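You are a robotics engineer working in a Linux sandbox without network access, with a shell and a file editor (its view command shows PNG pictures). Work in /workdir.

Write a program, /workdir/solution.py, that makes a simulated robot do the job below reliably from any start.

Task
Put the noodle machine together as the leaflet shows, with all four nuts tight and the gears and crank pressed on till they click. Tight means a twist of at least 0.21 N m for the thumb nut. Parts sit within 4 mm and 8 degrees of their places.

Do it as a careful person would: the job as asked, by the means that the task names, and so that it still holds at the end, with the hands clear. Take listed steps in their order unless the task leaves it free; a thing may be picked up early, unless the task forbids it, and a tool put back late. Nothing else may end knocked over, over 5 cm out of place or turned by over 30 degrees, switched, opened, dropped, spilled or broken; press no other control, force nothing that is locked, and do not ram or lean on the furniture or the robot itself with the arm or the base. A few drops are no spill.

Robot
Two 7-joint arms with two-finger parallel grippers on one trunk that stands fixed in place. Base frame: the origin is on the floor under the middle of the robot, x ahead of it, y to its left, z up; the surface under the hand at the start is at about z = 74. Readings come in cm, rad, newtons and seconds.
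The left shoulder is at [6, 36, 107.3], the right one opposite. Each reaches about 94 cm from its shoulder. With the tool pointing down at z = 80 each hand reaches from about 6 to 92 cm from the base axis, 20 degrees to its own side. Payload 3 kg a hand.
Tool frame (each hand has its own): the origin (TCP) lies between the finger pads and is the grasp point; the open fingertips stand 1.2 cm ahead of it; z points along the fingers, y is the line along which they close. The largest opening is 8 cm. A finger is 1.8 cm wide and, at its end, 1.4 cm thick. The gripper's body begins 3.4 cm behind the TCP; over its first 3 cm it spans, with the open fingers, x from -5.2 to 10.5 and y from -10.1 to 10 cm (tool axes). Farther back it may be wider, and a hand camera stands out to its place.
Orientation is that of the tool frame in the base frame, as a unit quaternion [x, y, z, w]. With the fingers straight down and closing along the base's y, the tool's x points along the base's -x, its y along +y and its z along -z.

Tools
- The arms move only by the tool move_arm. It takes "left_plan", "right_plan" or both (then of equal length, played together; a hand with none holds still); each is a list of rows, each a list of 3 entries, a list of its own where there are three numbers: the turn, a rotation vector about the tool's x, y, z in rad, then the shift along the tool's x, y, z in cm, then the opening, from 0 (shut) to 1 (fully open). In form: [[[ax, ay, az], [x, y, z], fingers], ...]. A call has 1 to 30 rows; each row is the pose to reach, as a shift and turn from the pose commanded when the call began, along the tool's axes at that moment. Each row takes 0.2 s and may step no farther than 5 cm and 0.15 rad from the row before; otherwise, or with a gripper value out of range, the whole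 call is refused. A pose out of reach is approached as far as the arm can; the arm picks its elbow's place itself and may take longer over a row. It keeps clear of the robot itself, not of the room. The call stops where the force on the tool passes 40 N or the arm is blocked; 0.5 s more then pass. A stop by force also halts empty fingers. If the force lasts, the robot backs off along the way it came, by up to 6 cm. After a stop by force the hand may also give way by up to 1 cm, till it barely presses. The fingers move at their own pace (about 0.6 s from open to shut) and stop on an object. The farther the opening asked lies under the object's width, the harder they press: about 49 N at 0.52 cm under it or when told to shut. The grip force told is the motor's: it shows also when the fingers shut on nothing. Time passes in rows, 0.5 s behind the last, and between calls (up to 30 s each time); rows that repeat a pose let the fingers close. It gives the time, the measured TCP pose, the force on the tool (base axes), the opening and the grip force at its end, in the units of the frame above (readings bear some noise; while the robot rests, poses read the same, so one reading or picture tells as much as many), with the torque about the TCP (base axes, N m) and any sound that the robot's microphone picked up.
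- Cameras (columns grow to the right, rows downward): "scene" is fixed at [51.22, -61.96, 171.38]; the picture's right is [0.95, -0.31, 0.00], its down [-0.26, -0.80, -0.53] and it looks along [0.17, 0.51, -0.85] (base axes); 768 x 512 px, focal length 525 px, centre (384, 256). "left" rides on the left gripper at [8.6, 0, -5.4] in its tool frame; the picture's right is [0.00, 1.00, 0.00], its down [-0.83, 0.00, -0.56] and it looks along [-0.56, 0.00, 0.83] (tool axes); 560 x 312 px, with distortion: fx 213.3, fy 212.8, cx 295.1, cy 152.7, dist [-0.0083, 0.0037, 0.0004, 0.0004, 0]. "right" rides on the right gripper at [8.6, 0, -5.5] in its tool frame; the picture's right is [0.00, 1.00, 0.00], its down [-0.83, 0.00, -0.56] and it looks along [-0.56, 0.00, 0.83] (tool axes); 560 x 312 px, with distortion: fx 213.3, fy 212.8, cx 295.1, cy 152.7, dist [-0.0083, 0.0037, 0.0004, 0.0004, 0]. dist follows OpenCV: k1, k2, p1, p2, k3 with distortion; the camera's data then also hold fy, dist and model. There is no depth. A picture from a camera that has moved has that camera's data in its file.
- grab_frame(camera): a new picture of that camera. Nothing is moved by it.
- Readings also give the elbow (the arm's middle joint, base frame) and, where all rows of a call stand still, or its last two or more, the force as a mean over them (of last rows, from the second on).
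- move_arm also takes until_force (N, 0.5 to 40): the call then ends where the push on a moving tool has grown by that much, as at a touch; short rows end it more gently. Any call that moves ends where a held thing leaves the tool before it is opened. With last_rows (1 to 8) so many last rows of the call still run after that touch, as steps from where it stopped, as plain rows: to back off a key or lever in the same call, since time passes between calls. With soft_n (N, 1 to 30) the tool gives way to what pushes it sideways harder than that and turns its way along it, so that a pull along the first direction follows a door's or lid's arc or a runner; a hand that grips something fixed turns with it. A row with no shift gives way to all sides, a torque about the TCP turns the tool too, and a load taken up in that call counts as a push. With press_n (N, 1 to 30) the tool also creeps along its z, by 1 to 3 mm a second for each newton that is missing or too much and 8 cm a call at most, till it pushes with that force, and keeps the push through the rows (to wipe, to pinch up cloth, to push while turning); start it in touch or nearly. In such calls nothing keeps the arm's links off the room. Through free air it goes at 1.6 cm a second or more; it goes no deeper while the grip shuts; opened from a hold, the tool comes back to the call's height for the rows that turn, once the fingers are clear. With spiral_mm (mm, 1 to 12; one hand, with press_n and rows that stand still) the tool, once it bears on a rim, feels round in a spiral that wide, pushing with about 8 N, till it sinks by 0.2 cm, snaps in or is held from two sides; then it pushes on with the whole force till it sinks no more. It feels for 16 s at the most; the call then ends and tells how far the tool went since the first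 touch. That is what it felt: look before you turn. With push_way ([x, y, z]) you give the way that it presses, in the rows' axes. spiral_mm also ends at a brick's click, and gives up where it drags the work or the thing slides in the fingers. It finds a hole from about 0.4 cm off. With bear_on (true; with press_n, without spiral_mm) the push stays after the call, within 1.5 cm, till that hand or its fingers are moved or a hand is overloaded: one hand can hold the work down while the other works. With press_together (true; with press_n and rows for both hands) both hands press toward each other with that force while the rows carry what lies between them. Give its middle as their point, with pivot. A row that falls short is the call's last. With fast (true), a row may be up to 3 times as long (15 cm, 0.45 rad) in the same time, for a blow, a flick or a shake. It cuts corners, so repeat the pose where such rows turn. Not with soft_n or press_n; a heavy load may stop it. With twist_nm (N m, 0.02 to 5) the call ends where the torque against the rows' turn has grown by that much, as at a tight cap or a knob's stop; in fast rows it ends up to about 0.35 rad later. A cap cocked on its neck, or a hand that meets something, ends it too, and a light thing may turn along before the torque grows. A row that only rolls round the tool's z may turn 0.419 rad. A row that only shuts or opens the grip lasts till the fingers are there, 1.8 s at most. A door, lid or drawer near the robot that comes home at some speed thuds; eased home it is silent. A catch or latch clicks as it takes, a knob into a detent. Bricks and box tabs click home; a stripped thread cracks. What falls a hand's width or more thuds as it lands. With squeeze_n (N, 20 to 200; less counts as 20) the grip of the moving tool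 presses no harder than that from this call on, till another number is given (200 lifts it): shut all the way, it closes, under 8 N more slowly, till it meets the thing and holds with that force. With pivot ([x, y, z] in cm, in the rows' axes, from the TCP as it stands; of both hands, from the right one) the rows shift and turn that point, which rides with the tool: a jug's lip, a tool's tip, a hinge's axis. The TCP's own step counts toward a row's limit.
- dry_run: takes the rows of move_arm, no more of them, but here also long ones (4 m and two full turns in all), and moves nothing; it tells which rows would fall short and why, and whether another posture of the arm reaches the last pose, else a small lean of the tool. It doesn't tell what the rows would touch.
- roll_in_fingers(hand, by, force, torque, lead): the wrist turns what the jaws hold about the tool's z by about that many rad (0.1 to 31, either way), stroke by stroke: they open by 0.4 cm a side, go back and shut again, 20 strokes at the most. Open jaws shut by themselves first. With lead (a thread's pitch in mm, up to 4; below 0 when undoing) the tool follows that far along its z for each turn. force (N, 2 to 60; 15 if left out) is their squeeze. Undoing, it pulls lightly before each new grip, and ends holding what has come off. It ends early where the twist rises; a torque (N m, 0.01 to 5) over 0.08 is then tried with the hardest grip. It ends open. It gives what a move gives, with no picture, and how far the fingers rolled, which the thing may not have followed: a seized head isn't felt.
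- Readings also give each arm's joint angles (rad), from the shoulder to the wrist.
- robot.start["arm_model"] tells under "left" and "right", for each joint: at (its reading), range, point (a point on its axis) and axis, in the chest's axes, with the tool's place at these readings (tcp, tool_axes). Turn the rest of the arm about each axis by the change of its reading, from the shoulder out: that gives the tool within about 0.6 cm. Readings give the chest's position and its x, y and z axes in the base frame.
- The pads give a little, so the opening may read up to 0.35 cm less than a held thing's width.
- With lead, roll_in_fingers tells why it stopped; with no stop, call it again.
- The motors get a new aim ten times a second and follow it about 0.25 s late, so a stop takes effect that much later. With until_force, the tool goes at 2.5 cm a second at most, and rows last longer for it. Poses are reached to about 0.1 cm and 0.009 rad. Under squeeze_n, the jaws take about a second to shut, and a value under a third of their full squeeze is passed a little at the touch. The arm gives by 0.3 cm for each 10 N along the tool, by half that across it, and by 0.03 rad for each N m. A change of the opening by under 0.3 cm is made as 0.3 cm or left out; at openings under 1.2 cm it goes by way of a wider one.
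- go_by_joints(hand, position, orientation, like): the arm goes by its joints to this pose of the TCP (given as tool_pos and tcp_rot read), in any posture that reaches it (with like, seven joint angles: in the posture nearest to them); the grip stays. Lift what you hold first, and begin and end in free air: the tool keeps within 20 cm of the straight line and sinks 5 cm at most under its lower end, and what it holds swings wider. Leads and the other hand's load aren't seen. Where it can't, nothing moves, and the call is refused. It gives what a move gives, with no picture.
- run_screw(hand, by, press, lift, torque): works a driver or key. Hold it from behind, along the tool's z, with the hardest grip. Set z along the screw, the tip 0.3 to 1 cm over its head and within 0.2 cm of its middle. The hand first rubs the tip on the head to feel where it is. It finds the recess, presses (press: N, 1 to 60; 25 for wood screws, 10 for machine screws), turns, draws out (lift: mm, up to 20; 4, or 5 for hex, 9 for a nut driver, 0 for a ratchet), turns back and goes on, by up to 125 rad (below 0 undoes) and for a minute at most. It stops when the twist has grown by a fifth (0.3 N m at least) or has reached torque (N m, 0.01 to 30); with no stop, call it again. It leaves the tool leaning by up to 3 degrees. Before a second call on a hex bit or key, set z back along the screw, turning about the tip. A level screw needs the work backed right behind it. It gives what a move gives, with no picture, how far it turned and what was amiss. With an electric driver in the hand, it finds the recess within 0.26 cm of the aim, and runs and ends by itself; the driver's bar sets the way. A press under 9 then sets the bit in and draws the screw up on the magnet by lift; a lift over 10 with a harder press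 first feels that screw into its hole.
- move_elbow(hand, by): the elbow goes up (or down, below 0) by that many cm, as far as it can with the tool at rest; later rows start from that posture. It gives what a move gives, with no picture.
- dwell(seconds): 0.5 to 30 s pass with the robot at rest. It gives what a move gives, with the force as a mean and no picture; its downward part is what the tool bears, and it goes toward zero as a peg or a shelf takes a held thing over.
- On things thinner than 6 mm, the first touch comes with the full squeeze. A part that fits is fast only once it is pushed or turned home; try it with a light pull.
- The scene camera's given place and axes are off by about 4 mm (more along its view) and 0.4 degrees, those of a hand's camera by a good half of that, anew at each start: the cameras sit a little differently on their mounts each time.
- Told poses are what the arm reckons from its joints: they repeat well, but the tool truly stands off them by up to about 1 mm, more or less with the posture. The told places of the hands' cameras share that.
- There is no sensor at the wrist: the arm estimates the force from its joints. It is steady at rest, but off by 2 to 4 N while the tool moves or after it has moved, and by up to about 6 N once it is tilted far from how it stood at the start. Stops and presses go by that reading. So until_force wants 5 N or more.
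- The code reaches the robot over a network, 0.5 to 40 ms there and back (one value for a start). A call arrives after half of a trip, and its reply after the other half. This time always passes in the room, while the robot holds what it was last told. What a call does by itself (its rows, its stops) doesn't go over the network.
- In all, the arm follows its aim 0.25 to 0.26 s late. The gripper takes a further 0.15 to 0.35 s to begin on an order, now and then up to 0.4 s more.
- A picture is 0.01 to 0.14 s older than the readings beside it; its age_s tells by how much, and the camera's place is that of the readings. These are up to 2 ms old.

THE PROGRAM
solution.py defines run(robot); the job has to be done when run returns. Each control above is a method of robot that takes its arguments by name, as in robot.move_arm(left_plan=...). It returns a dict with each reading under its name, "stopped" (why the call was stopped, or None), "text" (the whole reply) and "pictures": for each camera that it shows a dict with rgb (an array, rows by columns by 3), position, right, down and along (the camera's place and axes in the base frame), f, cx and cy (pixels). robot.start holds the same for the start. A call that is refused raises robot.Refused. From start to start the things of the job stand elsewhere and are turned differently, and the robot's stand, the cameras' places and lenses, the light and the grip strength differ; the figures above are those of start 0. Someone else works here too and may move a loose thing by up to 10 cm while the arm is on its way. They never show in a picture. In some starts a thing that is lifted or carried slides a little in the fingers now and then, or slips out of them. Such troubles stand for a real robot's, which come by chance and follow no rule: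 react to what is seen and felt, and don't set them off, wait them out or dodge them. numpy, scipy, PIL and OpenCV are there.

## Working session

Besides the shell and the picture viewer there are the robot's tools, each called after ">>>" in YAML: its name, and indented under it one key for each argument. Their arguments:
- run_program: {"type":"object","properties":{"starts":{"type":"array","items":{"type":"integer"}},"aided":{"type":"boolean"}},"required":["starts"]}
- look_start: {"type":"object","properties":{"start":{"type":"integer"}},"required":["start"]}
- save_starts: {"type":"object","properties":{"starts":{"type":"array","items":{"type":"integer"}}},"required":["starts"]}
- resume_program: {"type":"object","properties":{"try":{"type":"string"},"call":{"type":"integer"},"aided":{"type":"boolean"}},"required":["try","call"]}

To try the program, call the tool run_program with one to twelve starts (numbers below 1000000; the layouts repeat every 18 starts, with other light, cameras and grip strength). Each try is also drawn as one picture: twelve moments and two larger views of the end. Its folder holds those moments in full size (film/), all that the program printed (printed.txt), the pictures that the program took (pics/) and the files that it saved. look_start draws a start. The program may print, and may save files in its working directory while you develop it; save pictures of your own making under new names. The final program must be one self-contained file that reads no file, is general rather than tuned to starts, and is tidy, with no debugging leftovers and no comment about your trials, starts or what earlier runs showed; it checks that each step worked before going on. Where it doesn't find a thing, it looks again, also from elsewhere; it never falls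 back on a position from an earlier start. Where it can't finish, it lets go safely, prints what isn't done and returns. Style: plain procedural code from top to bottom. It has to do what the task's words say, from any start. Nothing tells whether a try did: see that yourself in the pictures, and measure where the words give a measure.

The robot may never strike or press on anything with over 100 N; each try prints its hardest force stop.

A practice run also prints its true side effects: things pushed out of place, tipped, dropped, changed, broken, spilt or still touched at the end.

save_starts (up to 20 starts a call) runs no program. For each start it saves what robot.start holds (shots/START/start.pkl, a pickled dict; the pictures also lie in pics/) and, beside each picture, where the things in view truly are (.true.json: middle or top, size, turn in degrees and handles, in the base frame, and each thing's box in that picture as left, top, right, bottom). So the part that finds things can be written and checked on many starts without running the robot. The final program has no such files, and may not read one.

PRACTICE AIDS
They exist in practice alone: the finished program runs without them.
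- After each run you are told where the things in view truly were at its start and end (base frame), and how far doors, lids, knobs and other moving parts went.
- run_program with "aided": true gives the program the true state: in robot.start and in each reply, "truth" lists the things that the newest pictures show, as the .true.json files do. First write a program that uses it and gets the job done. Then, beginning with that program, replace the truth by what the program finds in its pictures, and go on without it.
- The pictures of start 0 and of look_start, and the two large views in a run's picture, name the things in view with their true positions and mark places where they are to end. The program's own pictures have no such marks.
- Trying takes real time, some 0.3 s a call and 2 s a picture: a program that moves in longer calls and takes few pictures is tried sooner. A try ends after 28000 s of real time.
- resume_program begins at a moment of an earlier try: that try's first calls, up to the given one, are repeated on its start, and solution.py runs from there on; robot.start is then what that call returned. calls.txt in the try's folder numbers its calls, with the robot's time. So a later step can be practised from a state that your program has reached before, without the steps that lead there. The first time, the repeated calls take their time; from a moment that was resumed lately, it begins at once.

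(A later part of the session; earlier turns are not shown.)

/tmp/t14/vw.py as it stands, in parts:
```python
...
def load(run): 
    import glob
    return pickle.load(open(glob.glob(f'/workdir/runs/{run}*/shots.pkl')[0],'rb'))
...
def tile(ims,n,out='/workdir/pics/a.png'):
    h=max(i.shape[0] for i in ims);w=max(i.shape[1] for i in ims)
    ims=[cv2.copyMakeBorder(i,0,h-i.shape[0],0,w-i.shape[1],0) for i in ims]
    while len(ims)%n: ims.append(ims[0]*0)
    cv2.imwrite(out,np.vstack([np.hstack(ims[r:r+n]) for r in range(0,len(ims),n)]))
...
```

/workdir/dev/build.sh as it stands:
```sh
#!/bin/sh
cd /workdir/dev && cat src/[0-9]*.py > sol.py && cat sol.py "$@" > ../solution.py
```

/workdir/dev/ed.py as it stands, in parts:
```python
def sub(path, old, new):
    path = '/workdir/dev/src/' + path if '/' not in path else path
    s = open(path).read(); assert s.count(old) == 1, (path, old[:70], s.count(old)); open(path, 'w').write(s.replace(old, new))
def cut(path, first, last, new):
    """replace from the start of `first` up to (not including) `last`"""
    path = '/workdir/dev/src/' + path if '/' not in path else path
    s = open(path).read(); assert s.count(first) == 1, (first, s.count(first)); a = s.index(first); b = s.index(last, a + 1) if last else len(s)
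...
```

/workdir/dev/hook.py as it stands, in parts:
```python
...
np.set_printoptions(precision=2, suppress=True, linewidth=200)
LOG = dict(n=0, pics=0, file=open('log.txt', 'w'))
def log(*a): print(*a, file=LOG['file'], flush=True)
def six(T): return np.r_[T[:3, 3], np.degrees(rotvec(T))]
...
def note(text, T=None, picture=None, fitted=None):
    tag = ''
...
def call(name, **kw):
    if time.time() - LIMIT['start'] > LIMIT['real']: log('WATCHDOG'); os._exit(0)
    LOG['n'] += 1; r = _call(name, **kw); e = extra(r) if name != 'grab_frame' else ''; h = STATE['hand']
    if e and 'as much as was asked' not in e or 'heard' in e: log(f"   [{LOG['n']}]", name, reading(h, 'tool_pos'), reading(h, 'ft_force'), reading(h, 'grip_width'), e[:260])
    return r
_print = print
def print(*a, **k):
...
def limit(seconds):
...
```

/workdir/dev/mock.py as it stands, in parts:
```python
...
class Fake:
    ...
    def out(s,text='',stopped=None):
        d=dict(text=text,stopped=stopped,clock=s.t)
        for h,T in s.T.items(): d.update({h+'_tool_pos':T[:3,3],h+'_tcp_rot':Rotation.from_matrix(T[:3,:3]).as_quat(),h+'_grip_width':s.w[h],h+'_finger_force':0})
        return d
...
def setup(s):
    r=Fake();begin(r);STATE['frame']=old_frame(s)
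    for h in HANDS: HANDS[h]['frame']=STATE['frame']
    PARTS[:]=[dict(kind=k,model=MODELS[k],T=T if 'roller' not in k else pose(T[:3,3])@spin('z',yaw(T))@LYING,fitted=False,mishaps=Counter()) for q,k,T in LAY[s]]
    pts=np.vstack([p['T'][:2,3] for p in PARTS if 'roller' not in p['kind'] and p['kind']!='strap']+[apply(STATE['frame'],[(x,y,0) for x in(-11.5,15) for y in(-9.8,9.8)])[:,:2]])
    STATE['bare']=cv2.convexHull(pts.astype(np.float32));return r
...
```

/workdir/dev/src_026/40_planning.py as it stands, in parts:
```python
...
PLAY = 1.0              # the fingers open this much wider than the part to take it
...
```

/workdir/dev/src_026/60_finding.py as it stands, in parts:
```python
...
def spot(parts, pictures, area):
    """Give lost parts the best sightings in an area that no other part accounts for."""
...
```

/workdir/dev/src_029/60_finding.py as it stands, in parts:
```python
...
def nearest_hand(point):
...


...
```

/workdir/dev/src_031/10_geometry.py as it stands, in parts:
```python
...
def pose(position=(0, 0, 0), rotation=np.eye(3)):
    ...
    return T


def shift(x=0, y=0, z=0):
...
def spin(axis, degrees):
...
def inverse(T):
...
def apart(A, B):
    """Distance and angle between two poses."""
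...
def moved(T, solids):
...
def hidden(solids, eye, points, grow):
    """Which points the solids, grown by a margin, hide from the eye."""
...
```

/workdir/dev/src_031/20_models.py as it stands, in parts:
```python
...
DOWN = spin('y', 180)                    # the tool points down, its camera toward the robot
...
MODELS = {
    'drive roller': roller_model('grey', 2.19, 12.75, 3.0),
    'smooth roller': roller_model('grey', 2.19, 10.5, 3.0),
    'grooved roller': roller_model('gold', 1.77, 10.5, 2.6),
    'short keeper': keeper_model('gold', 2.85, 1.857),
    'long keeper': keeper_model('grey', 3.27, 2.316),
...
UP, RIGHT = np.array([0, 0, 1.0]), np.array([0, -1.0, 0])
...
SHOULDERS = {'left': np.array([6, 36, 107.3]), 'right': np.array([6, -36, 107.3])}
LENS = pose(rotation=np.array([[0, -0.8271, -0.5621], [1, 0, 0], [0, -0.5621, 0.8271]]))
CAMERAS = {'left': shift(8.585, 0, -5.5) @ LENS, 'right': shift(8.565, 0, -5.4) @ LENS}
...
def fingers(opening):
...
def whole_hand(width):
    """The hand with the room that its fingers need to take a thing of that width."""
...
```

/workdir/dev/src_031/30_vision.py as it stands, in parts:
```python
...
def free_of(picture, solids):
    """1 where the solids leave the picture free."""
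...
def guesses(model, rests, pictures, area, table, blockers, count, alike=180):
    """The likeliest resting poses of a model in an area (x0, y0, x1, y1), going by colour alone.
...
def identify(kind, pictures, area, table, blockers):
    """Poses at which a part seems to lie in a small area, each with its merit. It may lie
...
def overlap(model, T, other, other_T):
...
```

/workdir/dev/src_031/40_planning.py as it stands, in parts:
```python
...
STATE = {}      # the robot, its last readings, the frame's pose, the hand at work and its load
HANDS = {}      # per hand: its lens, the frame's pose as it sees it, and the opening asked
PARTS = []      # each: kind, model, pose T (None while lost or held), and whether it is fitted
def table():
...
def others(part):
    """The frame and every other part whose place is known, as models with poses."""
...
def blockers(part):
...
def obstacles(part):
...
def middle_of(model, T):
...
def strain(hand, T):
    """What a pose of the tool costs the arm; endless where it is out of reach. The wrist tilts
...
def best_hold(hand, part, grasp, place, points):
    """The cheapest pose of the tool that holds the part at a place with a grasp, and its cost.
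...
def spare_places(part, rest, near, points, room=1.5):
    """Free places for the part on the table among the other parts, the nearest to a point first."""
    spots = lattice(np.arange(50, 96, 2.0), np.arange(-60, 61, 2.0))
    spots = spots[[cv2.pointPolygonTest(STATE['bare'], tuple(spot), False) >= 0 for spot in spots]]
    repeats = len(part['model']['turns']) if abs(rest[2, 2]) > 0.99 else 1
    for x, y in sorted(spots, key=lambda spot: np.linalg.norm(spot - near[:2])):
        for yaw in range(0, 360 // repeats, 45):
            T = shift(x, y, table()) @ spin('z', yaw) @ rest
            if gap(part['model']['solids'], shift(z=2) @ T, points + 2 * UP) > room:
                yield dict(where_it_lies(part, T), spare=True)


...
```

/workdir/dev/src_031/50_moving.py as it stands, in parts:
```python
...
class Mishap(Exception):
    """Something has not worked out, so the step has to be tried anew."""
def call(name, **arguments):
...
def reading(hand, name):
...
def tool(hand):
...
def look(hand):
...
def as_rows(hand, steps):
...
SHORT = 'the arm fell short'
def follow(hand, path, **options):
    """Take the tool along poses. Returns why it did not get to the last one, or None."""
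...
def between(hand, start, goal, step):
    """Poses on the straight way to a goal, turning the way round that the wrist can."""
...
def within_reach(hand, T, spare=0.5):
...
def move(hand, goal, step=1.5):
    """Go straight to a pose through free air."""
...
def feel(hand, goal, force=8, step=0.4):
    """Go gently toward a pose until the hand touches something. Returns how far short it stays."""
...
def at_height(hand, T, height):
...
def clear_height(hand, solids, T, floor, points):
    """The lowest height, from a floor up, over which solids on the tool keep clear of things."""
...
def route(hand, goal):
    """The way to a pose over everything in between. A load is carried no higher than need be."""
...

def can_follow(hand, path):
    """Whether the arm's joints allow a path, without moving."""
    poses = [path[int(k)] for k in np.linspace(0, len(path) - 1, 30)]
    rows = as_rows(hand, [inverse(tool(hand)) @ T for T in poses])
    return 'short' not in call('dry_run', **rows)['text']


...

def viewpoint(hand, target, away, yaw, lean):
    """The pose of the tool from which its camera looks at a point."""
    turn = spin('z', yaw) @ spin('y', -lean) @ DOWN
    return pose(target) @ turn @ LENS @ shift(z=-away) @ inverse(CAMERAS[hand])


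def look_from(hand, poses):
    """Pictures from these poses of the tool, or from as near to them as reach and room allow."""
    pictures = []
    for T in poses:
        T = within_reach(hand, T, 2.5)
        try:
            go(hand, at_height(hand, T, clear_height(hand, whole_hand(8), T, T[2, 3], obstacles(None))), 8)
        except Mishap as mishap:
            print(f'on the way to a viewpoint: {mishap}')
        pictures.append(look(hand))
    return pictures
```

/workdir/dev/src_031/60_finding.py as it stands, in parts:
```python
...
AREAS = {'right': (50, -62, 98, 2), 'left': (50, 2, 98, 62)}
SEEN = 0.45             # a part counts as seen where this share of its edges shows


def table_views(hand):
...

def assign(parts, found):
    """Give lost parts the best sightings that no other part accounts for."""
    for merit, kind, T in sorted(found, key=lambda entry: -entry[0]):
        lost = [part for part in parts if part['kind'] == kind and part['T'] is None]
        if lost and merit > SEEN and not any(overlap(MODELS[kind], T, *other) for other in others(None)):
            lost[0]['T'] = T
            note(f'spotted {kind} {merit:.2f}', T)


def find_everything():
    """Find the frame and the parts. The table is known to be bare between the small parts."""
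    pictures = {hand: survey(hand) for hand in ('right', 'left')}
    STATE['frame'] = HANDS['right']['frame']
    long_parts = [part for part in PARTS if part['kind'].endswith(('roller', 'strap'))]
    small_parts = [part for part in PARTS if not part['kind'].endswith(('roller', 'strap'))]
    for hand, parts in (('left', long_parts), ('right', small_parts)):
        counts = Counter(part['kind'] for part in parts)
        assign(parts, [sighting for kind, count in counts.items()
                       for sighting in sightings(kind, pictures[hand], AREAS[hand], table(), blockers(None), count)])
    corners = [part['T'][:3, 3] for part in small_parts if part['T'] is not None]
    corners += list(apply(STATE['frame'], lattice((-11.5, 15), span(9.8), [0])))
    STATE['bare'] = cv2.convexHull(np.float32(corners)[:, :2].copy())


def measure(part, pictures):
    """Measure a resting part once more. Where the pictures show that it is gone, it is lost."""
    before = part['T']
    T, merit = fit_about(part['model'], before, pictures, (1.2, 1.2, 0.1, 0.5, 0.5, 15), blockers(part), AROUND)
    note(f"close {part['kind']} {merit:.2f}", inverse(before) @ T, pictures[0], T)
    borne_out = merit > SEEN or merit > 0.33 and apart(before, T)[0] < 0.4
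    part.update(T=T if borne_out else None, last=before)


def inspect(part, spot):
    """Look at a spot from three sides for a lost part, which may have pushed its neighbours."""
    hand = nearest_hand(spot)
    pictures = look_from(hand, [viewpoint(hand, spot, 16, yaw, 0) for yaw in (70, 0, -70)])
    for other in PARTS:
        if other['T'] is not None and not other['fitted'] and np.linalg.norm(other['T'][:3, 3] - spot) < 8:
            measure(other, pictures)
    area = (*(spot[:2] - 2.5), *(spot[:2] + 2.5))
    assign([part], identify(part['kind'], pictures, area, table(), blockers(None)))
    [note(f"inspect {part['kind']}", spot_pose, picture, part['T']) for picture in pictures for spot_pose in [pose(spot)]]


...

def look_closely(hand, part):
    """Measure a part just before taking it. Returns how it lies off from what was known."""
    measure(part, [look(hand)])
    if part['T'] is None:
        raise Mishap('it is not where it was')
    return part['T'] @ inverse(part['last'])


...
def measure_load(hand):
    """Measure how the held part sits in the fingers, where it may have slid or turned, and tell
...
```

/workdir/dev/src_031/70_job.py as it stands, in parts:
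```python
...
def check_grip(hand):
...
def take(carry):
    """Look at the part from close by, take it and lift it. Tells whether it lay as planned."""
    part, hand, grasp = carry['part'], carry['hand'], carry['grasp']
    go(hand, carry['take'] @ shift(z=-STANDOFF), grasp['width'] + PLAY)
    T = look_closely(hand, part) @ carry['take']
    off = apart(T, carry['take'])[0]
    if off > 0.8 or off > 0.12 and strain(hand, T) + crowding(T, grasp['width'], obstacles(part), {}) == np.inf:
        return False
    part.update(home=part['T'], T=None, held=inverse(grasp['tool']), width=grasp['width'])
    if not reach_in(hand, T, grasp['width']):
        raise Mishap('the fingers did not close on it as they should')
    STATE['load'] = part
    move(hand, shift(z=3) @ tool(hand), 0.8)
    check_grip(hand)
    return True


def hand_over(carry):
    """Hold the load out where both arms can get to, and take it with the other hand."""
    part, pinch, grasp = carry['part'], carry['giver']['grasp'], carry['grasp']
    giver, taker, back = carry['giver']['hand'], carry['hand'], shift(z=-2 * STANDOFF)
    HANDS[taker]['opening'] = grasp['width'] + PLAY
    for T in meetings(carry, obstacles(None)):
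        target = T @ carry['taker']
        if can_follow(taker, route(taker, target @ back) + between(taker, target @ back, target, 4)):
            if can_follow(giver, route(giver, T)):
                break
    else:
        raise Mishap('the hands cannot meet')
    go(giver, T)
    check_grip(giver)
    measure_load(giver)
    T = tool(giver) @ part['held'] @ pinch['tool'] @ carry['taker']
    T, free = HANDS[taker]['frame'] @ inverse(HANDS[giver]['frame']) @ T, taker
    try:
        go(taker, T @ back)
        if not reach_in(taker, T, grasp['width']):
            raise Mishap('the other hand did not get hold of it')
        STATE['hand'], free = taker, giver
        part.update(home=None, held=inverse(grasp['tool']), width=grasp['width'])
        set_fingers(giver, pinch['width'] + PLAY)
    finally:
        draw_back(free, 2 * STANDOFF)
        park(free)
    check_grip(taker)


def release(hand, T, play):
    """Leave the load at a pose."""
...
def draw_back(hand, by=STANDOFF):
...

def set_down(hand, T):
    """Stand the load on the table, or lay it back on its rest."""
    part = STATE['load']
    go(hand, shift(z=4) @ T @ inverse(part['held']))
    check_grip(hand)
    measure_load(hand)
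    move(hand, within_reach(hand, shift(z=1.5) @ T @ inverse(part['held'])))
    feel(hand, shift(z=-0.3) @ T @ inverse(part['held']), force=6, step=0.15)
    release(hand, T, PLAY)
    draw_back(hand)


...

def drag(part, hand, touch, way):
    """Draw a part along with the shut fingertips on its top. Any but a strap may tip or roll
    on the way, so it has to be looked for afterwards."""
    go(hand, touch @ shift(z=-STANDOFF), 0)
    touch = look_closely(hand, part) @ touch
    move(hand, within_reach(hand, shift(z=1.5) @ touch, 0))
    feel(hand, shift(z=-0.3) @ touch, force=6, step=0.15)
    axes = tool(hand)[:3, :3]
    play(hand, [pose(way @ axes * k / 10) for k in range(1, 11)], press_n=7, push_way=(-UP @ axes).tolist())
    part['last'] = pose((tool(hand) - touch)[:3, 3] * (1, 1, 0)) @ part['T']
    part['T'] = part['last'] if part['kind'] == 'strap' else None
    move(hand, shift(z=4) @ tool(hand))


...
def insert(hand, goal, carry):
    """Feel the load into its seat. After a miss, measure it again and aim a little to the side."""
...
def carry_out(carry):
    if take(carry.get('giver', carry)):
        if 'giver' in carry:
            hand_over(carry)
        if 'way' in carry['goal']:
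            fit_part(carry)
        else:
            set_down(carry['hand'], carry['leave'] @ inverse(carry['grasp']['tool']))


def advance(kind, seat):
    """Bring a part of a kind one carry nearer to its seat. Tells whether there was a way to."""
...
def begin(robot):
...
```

View /workdir/runs/031_start21/film.png

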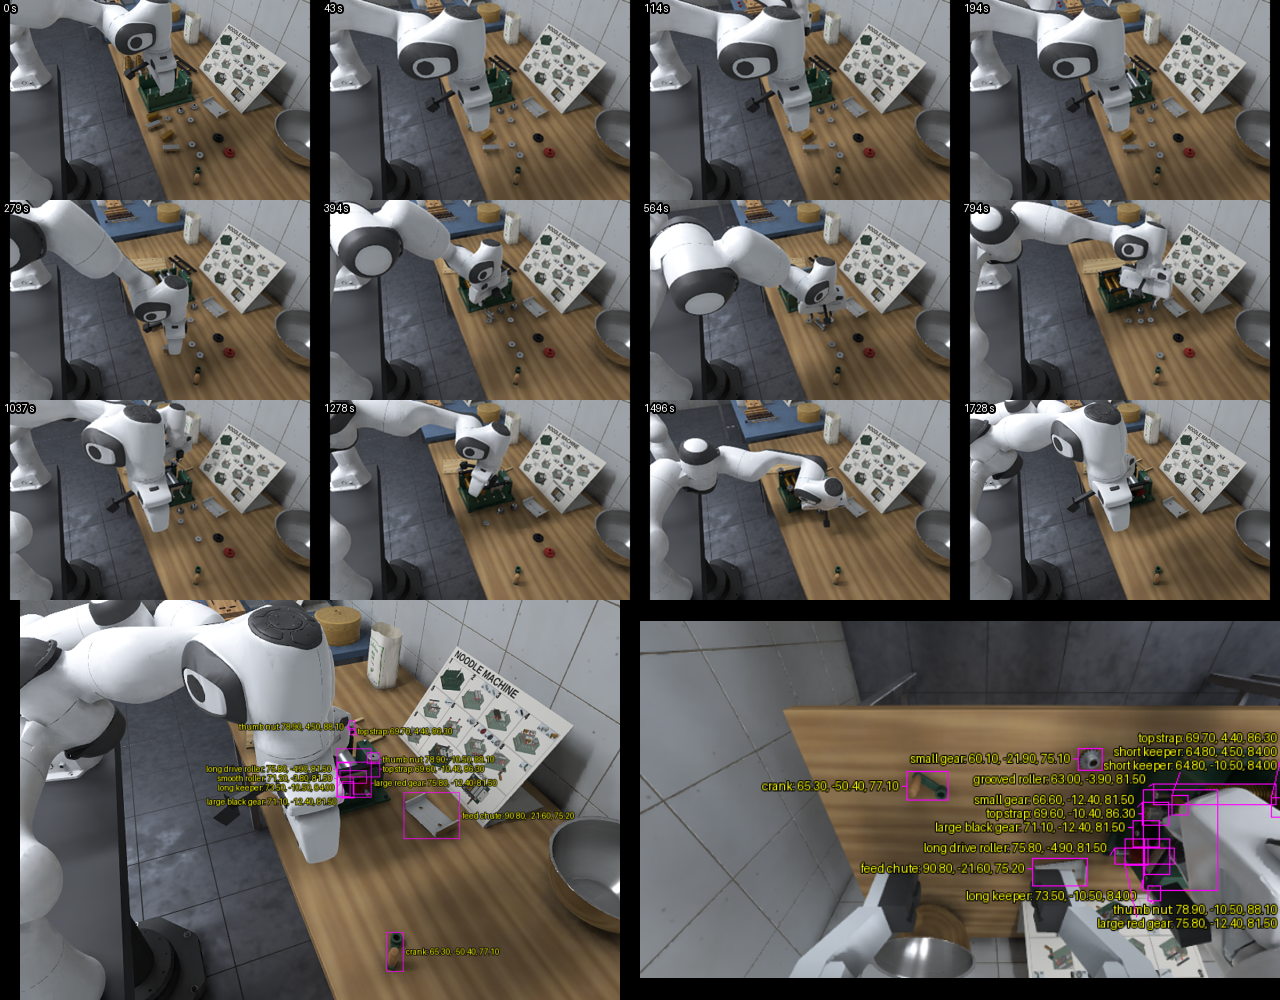

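```bash
cd /workdir/dev; ls ../shots | tr '\n' ' '; python3 - <<'E'
import cv2,numpy as np,pickle,vw
ims=[]
for s in range(0,18,2):
    st=pickle.load(open(f'/workdir/shots/{s}/start.pkl','rb'))
    c=st['pictures']['scene'];im=c['rgb'][...,::-1].copy()
    R=np.c_[c['right'],c['down'],c['along']]
    for p in [(52,64,74),(52,64,108),(52,54,74),(52,74,74),(52,84,74)]:
        q=(np.array(p)-c['position'])@R;u=(q[:2]/q[2]*c['f']+(c['cx'],c['cy'])).astype(int);cv2.circle(im,tuple(u),3,(0,0,255),-1)
    ims.append(vw.lab(im[:260,100:560].copy(),str(s)))
vw.tile(ims,3)
E
```

```text
0 1 10 11 12 13 14 15 16 17 2 3 4 5 6 7 8 9 
```

View /workdir/pics/a.png

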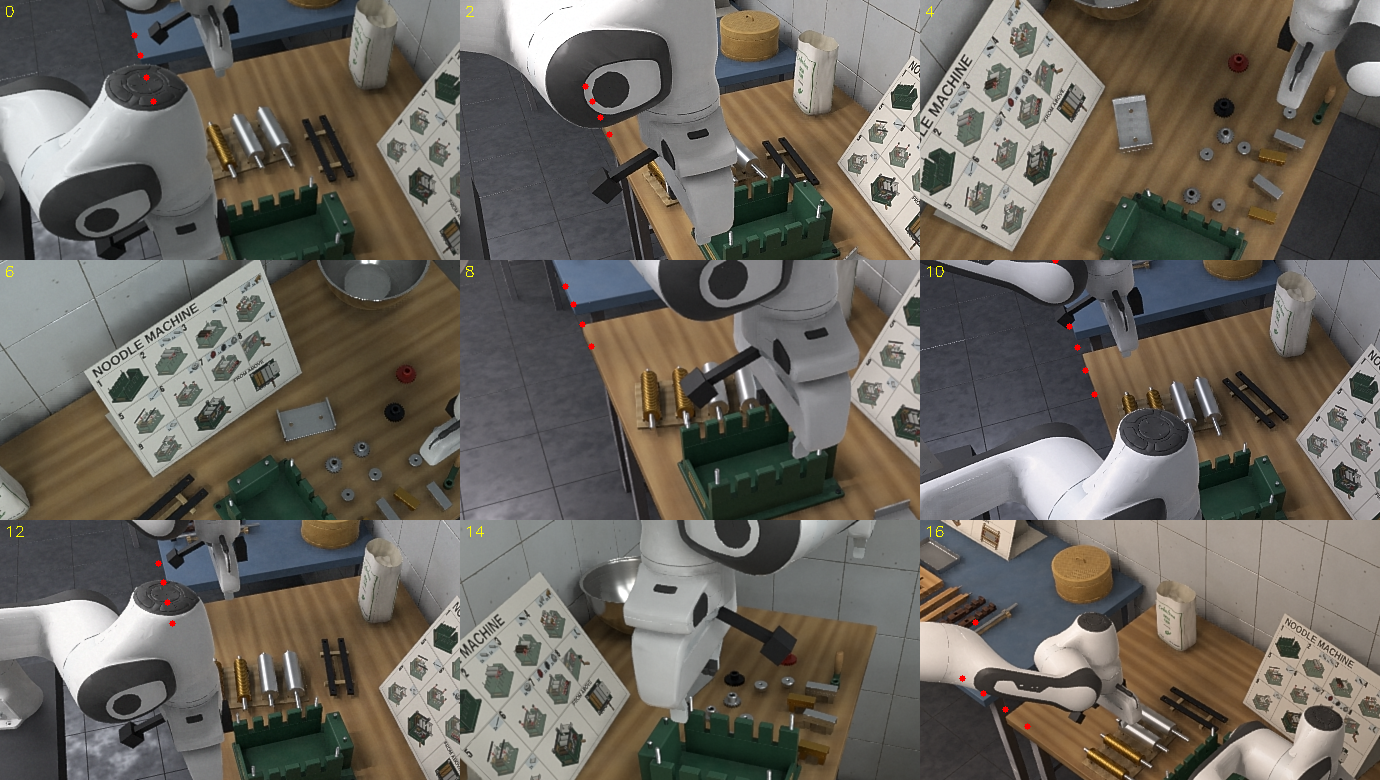

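```bash
cd /workdir/dev; python3 - <<'E'
from ed import *
# ---- posture, parking, two-handed dry run
cut('50_moving.py','def can_follow(hand, path):','def viewpoint(','''def can_meet(giver, first, taker, second):
    """Whether the joints allow one hand a path, and then the other, without moving."""
    first, second = ([path[int(k)] for k in np.linspace(0, len(path) - 1, 15)] for path in (first, second))
    rows = {}
    for hand, poses in ((giver, first + first[-1:] * 15), (taker, second[:1] * 15 + second)):
        rows.update(as_rows(hand, [inverse(tool(hand)) @ T for T in poses]))
    return 'short' not in call('dry_run', **rows)['text']


AT_EASE = [0, -0.2, 0, 2.3, 0, 1.1, 0]        # the joints of a parked arm


def twist(hand):
    """How far the upper arm is turned about itself, in rad."""
    return abs(reading(hand, 'joint angles')[2])


def park(hand):
    """Take the hand out of the way. An arm that has wound itself up is unwound there."""
    T = shift(52, 54 * np.sign(SHOULDERS[hand][1]), table() + 34) @ DOWN
    stopped = SHORT
    for _ in range(8):
        stopped = stopped and follow(hand, route(hand, T))
    if stopped and tool(hand)[2, 3] < table() + 24:
        raise Mishap(stopped)
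    if stopped or twist(hand) > 0.6:
        call('go_by_joints', hand=hand, position=T[:3, 3].tolist(), orientation=[0, 1, 0, 0], like=AT_EASE)


def go(hand, goal, opening=None):
    """Travel to a pose. Unless that is to take over a load, the other hand makes way.
    An empty hand whose arm winds itself up on the way starts anew from its parking place."""
    if hand != STATE['hand'] and not STATE['load']:
        park(STATE['hand'])
        STATE['hand'] = hand
    if opening is not None:
        HANDS[hand]['opening'] = opening
    stopped = follow(hand, route(hand, goal))
    if not STATE['load'] and (stopped == SHORT or twist(hand) > 1.7):
        park(hand)
        stopped = follow(hand, route(hand, goal))
    if stopped:
        raise Mishap(stopped)


''')
sub('70_job.py','''        if can_follow(taker, route(taker, target @ back) + between(taker, target @ back, target, 4)):
            if can_follow(giver, route(giver, T)):
                break
''','''        if can_meet(giver, route(giver, T), taker, route(taker, target @ back) + [target]):
            break
''')
# ---- put back as it was taken
sub('70_job.py','''    part.update(home=part['T'], T=None, held=inverse(grasp['tool']), width=grasp['width'])
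''','''    home = T @ inverse(grasp['tool']), part['T']
    part.update(home=home, T=None, held=inverse(grasp['tool']), width=grasp['width'])
''')
cut('70_job.py','def set_down(hand, T):','def drag(','''def set_down(hand, T, lies):
    """Stand the load on the table or its rest: it is lowered to a pose, and settles as it lies."""
    part = STATE['load']
    go(hand, shift(z=4) @ T @ inverse(part['held']))
    check_grip(hand)
    measure_load(hand)
    move(hand, within_reach(hand, shift(z=1.5) @ T @ inverse(part['held'])))
    feel(hand, shift(z=-0.3) @ T @ inverse(part['held']), force=6, step=0.15)
    release(hand, lies, PLAY)
    draw_back(hand)


def put_away(hand):
    """Put the load back where it lay or, if it has been turned over since, on a spare place."""
    part, points = STATE['load'], obstacles(None)
    if part['home']:
        return set_down(hand, *part['home'])
    grasp = dict(tool=inverse(part['held']), width=part['width'])
    for place in spare_places(part, part['model']['upright'], tool(hand)[:3, 3], points):
        cost, T = best_hold(hand, part, grasp, place, points)
        if cost < np.inf:
            return set_down(hand, T @ part['held'], place['T'])
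    raise Mishap('there is no place to put it down')


''')
sub('70_job.py','''carry['leave'] @ inverse(carry['grasp']['tool']))


def advance''','''carry['leave'] @ inverse(carry['grasp']['tool']), carry['goal']['T'])


def advance''')
# ---- spare places away from the table's edge
sub('40_planning.py','''    """Free places for the part on the table among the other parts, the nearest to a point first."""''',
'''    """Free places for the part on the table among the other parts. Those near a point come first,
    those in front of the frame's middle, toward the table's edge, come later."""''')
sub('40_planning.py','''    for x, y in sorted(spots, key=lambda spot: np.linalg.norm(spot - near[:2])):
''','''    costs = np.linalg.norm(spots - near[:2], axis=1) + 1.5 * np.maximum(STATE['frame'][0, 3] - 6 - spots[:, 0], 0)
    for x, y in spots[np.argsort(costs)]:
''')
E
grep -n "home" src/* u7.py u4.py
```

```text
src/70_job.py:32:    home = T @ inverse(grasp['tool']), part['T']
src/70_job.py:33:    part.update(home=home, T=None, held=inverse(grasp['tool']), width=grasp['width'])
src/70_job.py:63:        part.update(home=None, held=inverse(grasp['tool']), width=grasp['width'])
src/70_job.py:98:    if part['home']:
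src/70_job.py:99:        return set_down(hand, *part['home'])
src/70_job.py:167:def press_home(hand, way):
src/70_job.py:202:            press_home(hand, seat['way'])
u7.py:7:    near = part['home'][:3, 3] + np.r_[rng.normal(0, 3, 2), 0] + (0, rng.uniform(0, 8), 0)
```

```bash
cd /workdir/dev; python3 - <<'E'
from ed import *
sub('50_moving.py','''    stopped = SHORT
    for _ in range(8):
        stopped = stopped and follow(hand, route(hand, T))
''','''    for _ in range(8):
        stopped = follow(hand, route(hand, T))
        if stopped != SHORT:
            break
''')
cut('50_moving.py','def viewpoint(',None,'''def viewpoint(hand, target, away, yaw, lean):
    """The pose of the tool from which its camera looks at a point."""
    turn = spin('z', yaw) @ spin('y', -lean) @ DOWN
    return pose(target) @ turn @ LENS @ shift(z=-away) @ inverse(CAMERAS[hand])


def feasible(hand, T):
    """As near to a pose of the open hand as reach and room allow."""
    T = within_reach(hand, T, 2.5)
    return at_height(hand, T, clear_height(hand, whole_hand(8), T, T[2, 3], obstacles(None)))


def look_from(hand, poses):
    pictures = []
    for T in poses:
        try:
            go(hand, feasible(hand, T), 8)
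        except Mishap as mishap:
            print(f'on the way to a viewpoint: {mishap}')
        pictures.append(look(hand))
    return pictures


''')
sub('60_finding.py','''SEEN = 0.45             # a part counts as seen where this share of its edges shows
''','''SEEN = 0.45             # a part counts as seen where this share of its edges shows
FAINT = 0.3             # this share will do if it shows nowhere better, as in a shadow
''')
cut('60_finding.py','def assign(','def find_everything','''def assign(parts, found, least=SEEN):
    """Give lost parts the best sightings that no other part accounts for."""
    for merit, kind, T in sorted(found, key=lambda entry: -entry[0]):
        lost = [part for part in parts if part['kind'] == kind and part['T'] is None]
        if lost and merit > least and not any(overlap(MODELS[kind], T, *other) for other in others(None)):
            lost[0].update(T=T, merit=merit)
            note(f'spotted {kind} {merit:.2f}', T)


''')
sub('60_finding.py','''    borne_out = merit > SEEN or merit > 0.33 and apart(before, T)[0] < 0.4
''','''    borne_out = merit > SEEN or merit > min(0.33, 0.6 * part['merit']) and apart(before, T)[0] < 0.4
''')
cut('60_finding.py','def inspect(','def look_closely','''def inspect(kind, spot):
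    """Look at a spot from three open sides for a lost part, which may have pushed its neighbours.
    Returns the sightings of it."""
    hand, solids = nearest_hand(spot), np.vstack(blockers(None))

    def blocked(T):
        return strain(hand, T) == np.inf or hidden(solids, (T @ CAMERAS[hand])[:3, 3], spot[None], 0)[0]

    views = {yaw: feasible(hand, viewpoint(hand, spot, 16, yaw, 0)) for yaw in (70, 0, -70, 35, -35, 105, -105)}
    yaws = sorted(views, key=lambda yaw: blocked(views[yaw]))[:3]
    pictures = look_from(hand, [views[yaw] for yaw in sorted(yaws, reverse=True)])
    for other in PARTS:
        if other['T'] is not None and not other['fitted'] and np.linalg.norm(other['T'][:3, 3] - spot) < 8:
            measure(other, pictures)
    [note(f"inspect {kind}", spot_pose, picture) for picture in pictures for spot_pose in [pose(spot)]]
    return identify(kind, pictures, (*(spot[:2] - 2.5), *(spot[:2] + 2.5)), table(), blockers(None))


def search(part):
    """Look for a lost part: round where it was last, then all over the table."""
    rounds, found = [(hand, table_views(hand), AREAS[hand]) for hand in AREAS], []
    if 'last' in part:
        last = part['last'][:3, 3] * (1, 1, 0) + (table() + 2) * UP
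        hand = nearest_hand(last)
        views = [viewpoint(hand, last, 27, yaw, -15) for yaw in (-45, 0, 45)]
        rounds.insert(0, (hand, views, (*(last[:2] - 16), *(last[:2] + 16))))
        rounds.sort(key=lambda entry: entry[0] != hand)
    for hand, views, area in rounds:
        pictures = look_from(hand, views)
        [note(f"search {part['kind']}", None, picture) for picture in pictures]
        for picture in pictures:
            picture['open'] = free_of(picture, [*moved(picture['tool'], fingers(8)), *np.vstack(blockers(None))])
        for T, _ in guesses(part['model'], part['model']['rests'], pictures, area, table(), blockers(None), 3):
            found += inspect(part['kind'], middle_of(part['model'], T))
            assign([part], found)
            if part['T'] is not None:
                return
    assign([part], found, FAINT)
    if part['T'] is None:
        part['missing'] = True
        print(f"a {part['kind']} is not to be found")


''')
sub('u7.py' and '/workdir/dev/u7.py',"part['home'][:3, 3]","part['home'][1][:3, 3]")
sub('/workdir/dev/mock.py',"h+'_finger_force':0}","h+'_finger_force':0,h+'_joint angles':[0]*7}")
sub('/workdir/dev/mock.py',"fitted=False,mishaps=Counter()) for q","fitted=False,merit=.7,mishaps=Counter()) for q")
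sub('/workdir/dev/hook.py',"""    if e and 'as much""","""    if name != 'grab_frame' and name != 'dry_run': _print(LOG['n'], h, six(tool(h)), reading('left', 'joint angles'), reading('right', 'joint angles'), file=LOG.setdefault('joints', open('joints.txt', 'a')), flush=True)
    if name == 'dry_run' and 'short' in e: e = e[:60] + ' ... ' + e[-150:]
    if name == 'go_by_joints': e += ' UNWOUND'
    if e and 'as much""")
E
sed -i "s/file=LOG.setdefault('joints', open('joints.txt', 'a'))/file=LOG['joints']/; s/^LOG = dict(n=0, pics=0, file=open('log.txt', 'w'))/LOG = dict(n=0, pics=0, file=open('log.txt', 'w'), joints=open('joints.txt', 'w'))/" hook.py; tail -5 src/50_moving.py; head -5 src/60_finding.py
cat > u8.py <<'E'
def run(robot):
    limit(900); begin(robot)
    try:
        STATE['frame'] = shift(69.62, -3.02, 74)
        for hand in ('right', 'left'):
            park(hand); log('parked', hand, six(tool(hand)), reading(hand, 'joint angles'))
        for hand, like, at in (('left', [-2.7, 0.3, 2.7, 2.2, 0, 1.1, 0], (56, 40, 108)), ('right', [2.7, 0.3, -2.7, 2.2, 0, 1.1, 0], (56, -40, 108))):
            side = np.sign(at[1])
            call('go_by_joints', hand=hand, position=list(at), orientation=[0, 1, 0, 0], like=like)
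            log('flipped', hand, six(tool(hand)), reading(hand, 'joint angles'))
            STATE['hand'] = hand
            log('stopped', follow(hand, route(hand, shift(82, side * 28, 90) @ DOWN)), six(tool(hand)), reading(hand, 'joint angles'))
            go(hand, shift(82, side * 28, 86) @ DOWN)
            log('there', hand, six(tool(hand)), reading(hand, 'joint angles'))
            park(hand)
        # two-handed dry runs
        STATE['hand'] = 'right'; go(hand, shift(62, -22, 85) @ DOWN)
        for h in (20, 24):
          for roll in (0, 90, 180, 270):
            T = shift(62.6, -22, 74 + h) @ spin('x', 60) @ DOWN @ spin('z', roll)
            for r2 in (90, -90):
                U = T @ spin('y', 180) @ spin('z', r2) @ shift(z=-1)
                U = pose(U[:3, 3]) @ spin('x', 50) @ pose(rotation=U[:3, :3])
                if strain('right', T) + strain('left', U) < 5:
                    log('meet', h, roll, r2, can_meet('right', route('right', T), 'left', route('left', U @ shift(z=-14)) + [U]))
    except Exception: log(traceback.format_exc()); _print('CRASH')
E
sh build.sh hook.py u8.py; OMP_NUM_THREADS=1 python3 mock.py "[10]"
```

```text
            print(f'on the way to a viewpoint: {mishap}')
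        pictures.append(look(hand))
    return pictures


# ------------------------------------------------------------------ finding the things

AREAS = {'right': (50, -62, 98, 2), 'left': (50, 2, 98, 62)}
SEEN = 0.45             # a part counts as seen where this share of its edges shows
FAINT = 0.3             # this share will do if it shows nowhere better, as in a shadow
10 cpu 61 robot 1784 calls 399 fitted 20 ['plan short keeper right 2.9 False False [ 62. -12.]', 'plan drag strap left [-4.32 -1.27 -0.  ] False [94. 36.]']
```

>>> run_program:
  starts: [36]
  aided: true

```text
start 36: the program ran to its end; ended at 80 s after 32 calls; force stops 0; side effects: none; picture: runs/032_start36/film.png
truly, at the start (base frame, cm): grooved roller middle [58.1, 27.9, 76.6], turned 4.0 degrees; grooved roller middle [64.9, 28.4, 76.6], turned 4.0 degrees; smooth roller middle [71.7, 28.8, 77.0], turned 4.0 degrees; long drive roller middle [78.5, 28.2, 77.0], turned 4.0 degrees; short keeper middle [60.7, -18.0, 75.9], turned -78.0 degrees; short keeper middle [59.4, -30.1, 75.9], turned -90.0 degrees; long keeper middle [57.0, -26.0, 75.9], turned -85.0 degrees; long keeper middle [57.3, -34.3, 75.9], turned -94.0 degrees; top strap middle [87.5, 22.1, 75.6], turned -92.0 degrees; top strap middle [92.1, 22.0, 75.6], turned -92.0 degrees; feed chute middle [89.8, -28.1, 75.2], turned -67.0 degrees; thumb nut middle [67.6, -17.4, 74.8], turned -80.0 degrees; thumb nut middle [72.5, -30.6, 74.8], turned -93.0 degrees; thumb nut middle [68.3, -25.7, 74.8], turned -107.0 degrees; thumb nut middle [72.1, -43.0, 74.8], turned -83.0 degrees; small gear middle [74.3, -24.7, 75.1], turned -98.0 degrees
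truly, at the end (base frame, cm): grooved roller middle [58.1, 27.9, 76.6], turned 4.0 degrees; grooved roller middle [64.9, 28.4, 76.6], turned 4.0 degrees; smooth roller middle [71.7, 28.8, 77.0], turned 4.0 degrees; long drive roller middle [78.5, 28.2, 77.0], turned 4.0 degrees; short keeper middle [60.7, -18.0, 75.9], turned -78.0 degrees; short keeper middle [59.4, -30.1, 75.9], turned -90.0 degrees; long keeper middle [57.0, -26.0, 75.9], turned -85.0 degrees; long keeper middle [57.3, -34.3, 75.9], turned -94.0 degrees; top strap middle [87.5, 22.1, 75.6], turned -92.0 degrees; top strap middle [92.1, 22.0, 75.6], turned -92.0 degrees; feed chute middle [89.8, -28.1, 75.2], turned -67.0 degrees; thumb nut middle [67.6, -17.4, 74.8], turned -80.0 degrees; thumb nut middle [72.5, -30.6, 74.8], turned -93.0 degrees; thumb nut middle [68.3, -25.7, 74.8], turned -107.0 degrees; thumb nut middle [72.1, -43.0, 74.8], turned -83.0 degrees; small gear middle [74.3, -24.7, 75.1], turned -98.0 degrees
```

```bash
cd /workdir/runs/032_start36; cut -c1-330 log.txt; cut -c1-200 joints.txt
```

```text
parked right [ 51.98 -54.04 108.02   0.   180.     0.  ] [-0.14 -0.17 -0.22  2.23 -0.04  1.07 -0.34]
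parked left [ 51.99  54.01 107.99   0.18 180.     0.18] [ 0.04 -0.18 -0.39  2.24 -0.08  1.07 -0.31]
   [3] go_by_joints [ 55.99  40.   107.96] [ 0.3 -0.5 -0.1] 7.99  UNWOUND
flipped left [  55.99   40.    107.96   -0.   -179.77    0.36] [-2.56  0.18  2.5   2.21 -0.11  1.08  0.01]
stopped None [ 82.05  28.06  90.13   0.18 179.66   0.54] [-2.56 -1.06  2.32  1.13  0.74  1.23 -0.19]
   [8] go_by_joints [ 52.03  54.02 108.01] [ 0.6 -0.8  1.1] 7.99  UNWOUND
there left [  82.05   27.97   86.01   -0.18 -179.89   -0.18] [ 0.11  0.94 -0.    1.16  0.    1.04  0.1 ]
   [13] go_by_joints [ 51.98  53.96 108.09] [ 0.4 -0.6  0.8] 7.99  UNWOUND
flipped right [  55.98  -40.01  107.96   -0.36 -179.77    0.18] [ 2.48  0.17 -2.58  2.21  0.1   1.08 -0.15]
stopped None [ 82.05 -27.81  90.2   -0.36 179.88   0.54] [ 2.72 -1.13 -2.18  1.11 -0.88  1.29  0.44]
   [18] go_by_joints [ 51.98 -54.05 107.98] [ 0.1 -0.1  0.6] 7.99  UNWOUND
there right [  82.    -28.08   85.91   -0.   -179.77   -0.  ] [ 0.11  0.95 -0.01  1.16  0.01  1.04  0.1 ]
   [25] dry_run [ 62.   -22.03  84.96] [0.  0.4 1.3] 7.99 every row is in reach
meet 20 0 90 True
   [26] dry_run [ 62.   -22.03  84.96] [0.  0.4 1.3] 7.99 every row is in reach
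meet 20 0 -90 True
   [27] dry_run [ 62.   -22.03  84.96] [0.  0.4 1.3] 7.99 every row is in reach
meet 20 90 -90 True
   [28] dry_run [ 62.   -22.03  84.96] [0.  0.4 1.3] 7.99 every row is in reach
meet 20 270 90 True
   [29] dry_run [ 62.   -22.03  84.96] [0.  0.4 1.3] 7.99 every row is in reach
meet 24 0 90 True
   [30] dry_run [ 62.   -22.03  84.96] [0.  0.4 1.3] 7.99 every row is in reach
meet 24 0 -90 True
   [31] dry_run [ 62.   -22.03  84.96] [0.  0.4 1.3] 7.99 every row is in reach
meet 24 90 -90 True
   [32] dry_run [ 62.   -22.03  84.96] [0.  0.4 1.3] 7.99 every row is in reach
meet 24 270 90 True
1 left [ 51.03  13.32 114.08   0.18 179.89   0.  ] [ 0.37 -0.17  0.09  2.09  0.02  1.23  0.45] [-0.14 -0.17 -0.22  2.23 -0.04  1.07 -0.34]
2 left [ 51.99  54.01 107.99   0.18 180.     0.18] [ 0.04 -0.18 -0.39  2.24 -0.08  1.07 -0.31] [-0.14 -0.17 -0.22  2.23 -0.04  1.07 -0.34]
3 left [  55.99   40.    107.96   -0.   -179.77    0.36] [-2.56  0.18  2.5   2.21 -0.11  1.08  0.01] [-0.14 -0.17 -0.22  2.23 -0.04  1.07 -0.34]
4 left [ 82.05  28.06  90.13   0.18 179.66   0.54] [-2.56 -1.06  2.32  1.13  0.74  1.23 -0.19] [-0.14 -0.17 -0.22  2.23 -0.04  1.07 -0.34]
5 left [  81.99   28.03   85.94   -0.18 -179.88    0.54] [-2.55 -1.14  2.3   1.12  0.82  1.2  -0.22] [-0.14 -0.17 -0.22  2.23 -0.04  1.07 -0.34]
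6 left [ 60.94  46.01 108.11  -0.54 179.77  -0.36] [-1.89 -0.46  1.55  1.99  0.5   1.2  -0.53] [-0.14 -0.17 -0.22  2.23 -0.04  1.07 -0.34]
7 left [ 52.03  54.02 108.13   0.18 180.     0.54] [-1.67 -0.49  1.17  2.21  0.48  1.18 -0.74] [-0.14 -0.17 -0.22  2.23 -0.04  1.07 -0.34]
8 left [ 52.03  54.02 108.01  -0.36 179.77  -0.36] [-0.16 -0.17 -0.21  2.24 -0.04  1.07 -0.34] [-0.14 -0.17 -0.22  2.23 -0.04  1.07 -0.34]
9 left [  81.78   27.93   91.27   -0.36 -179.88   -0.18] [ 0.11  0.86 -0.    1.17  0.    1.11  0.1 ] [-0.14 -0.17 -0.22  2.24 -0.04  1.07 -0.34]
10 left [  82.05   27.97   86.01   -0.18 -179.89   -0.18] [ 0.11  0.94 -0.    1.16  0.    1.04  0.1 ] [-0.14 -0.17 -0.22  2.24 -0.04  1.07 -0.34]
11 left [ 57.92  48.77 107.94   0.36 180.     0.  ] [-0.11 -0.05 -0.13  2.1  -0.01  1.09 -0.24] [-0.14 -0.17 -0.22  2.24 -0.04  1.07 -0.34]
12 left [  51.98   53.96  108.08    0.54 -180.     -0.  ] [-0.17 -0.17 -0.19  2.24 -0.04  1.07 -0.34] [-0.14 -0.17 -0.22  2.23 -0.04  1.07 -0.34]
13 left [  51.98   53.96  108.09    0.54 -180.     -0.18] [-0.17 -0.17 -0.19  2.24 -0.04  1.07 -0.34] [ 2.48  0.17 -2.58  2.21  0.1   1.08 -0.15]
14 right [ 82.05 -27.81  90.2   -0.36 179.88   0.54] [-0.17 -0.17 -0.19  2.24 -0.04  1.07 -0.34] [ 2.72 -1.13 -2.18  1.11 -0.88  1.29  0.44]
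15 right [ 81.98 -28.13  85.97  -0.36 179.77  -0.36] [-0.17 -0.17 -0.19  2.24 -0.04  1.07 -0.34] [ 2.72 -1.19 -2.2   1.12 -0.92  1.23  0.46]
16 right [ 61.06 -45.95 108.06   0.36 179.88  -0.36] [-0.17 -0.17 -0.19  2.24 -0.04  1.07 -0.34] [ 1.55 -0.6  -1.51  1.98 -0.63  1.27  0.27]
17 right [  51.9   -54.11  107.98    0.54 -179.88   -0.36] [-0.17 -0.17 -0.19  2.24 -0.04  1.07 -0.34] [ 1.1  -0.73 -1.25  2.19 -0.71  1.31  0.16]
18 right [  51.98  -54.05  107.98    0.18 -179.89   -0.18] [-0.17 -0.17 -0.19  2.24 -0.04  1.07 -0.34] [-0.15 -0.17 -0.21  2.23 -0.04  1.07 -0.35]
19 right [ 82.09 -28.    90.11   0.   179.77   0.18] [-0.17 -0.17 -0.19  2.24 -0.04  1.07 -0.34] [ 0.11  0.89 -0.01  1.16  0.01  1.09  0.1 ]
20 right [  82.    -28.08   85.91   -0.   -179.77   -0.  ] [-0.17 -0.17 -0.19  2.24 -0.04  1.07 -0.34] [ 0.11  0.95 -0.01  1.16  0.01  1.04  0.1 ]
21 right [  60.87  -46.11  108.07    0.18 -180.     -0.  ] [-0.17 -0.17 -0.19  2.24 -0.04  1.07 -0.34] [-0.08  0.02 -0.11  2.01  0.    1.1  -0.19]
22 right [  52.02  -53.91  108.02   -0.54 -179.88    0.18] [-0.17 -0.17 -0.19  2.24 -0.04  1.07 -0.34] [-0.17 -0.17 -0.2   2.23 -0.04  1.07 -0.33]
23 right [ 61.96 -22.04  88.8    0.   179.77  -0.18] [-0.17 -0.17 -0.19  2.24 -0.04  1.07 -0.34] [ 0.13  0.35  0.12  2.12 -0.07  0.67  0.29]
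24 right [ 62.   -22.03  84.96   0.   179.77  -0.18] [-0.17 -0.17 -0.19  2.24 -0.04  1.07 -0.34] [ 0.14  0.42  0.11  2.12 -0.08  0.59  0.3 ]
```

```bash
cd /workdir/dev; cat > u9.py <<'E'
_run = run
def run(robot):
    limit(9000)
    try: _run(robot)
    except Exception: log(traceback.format_exc()); _print('CRASH')
E
sh build.sh hook.py u9.py
```

```text
(no output)
```

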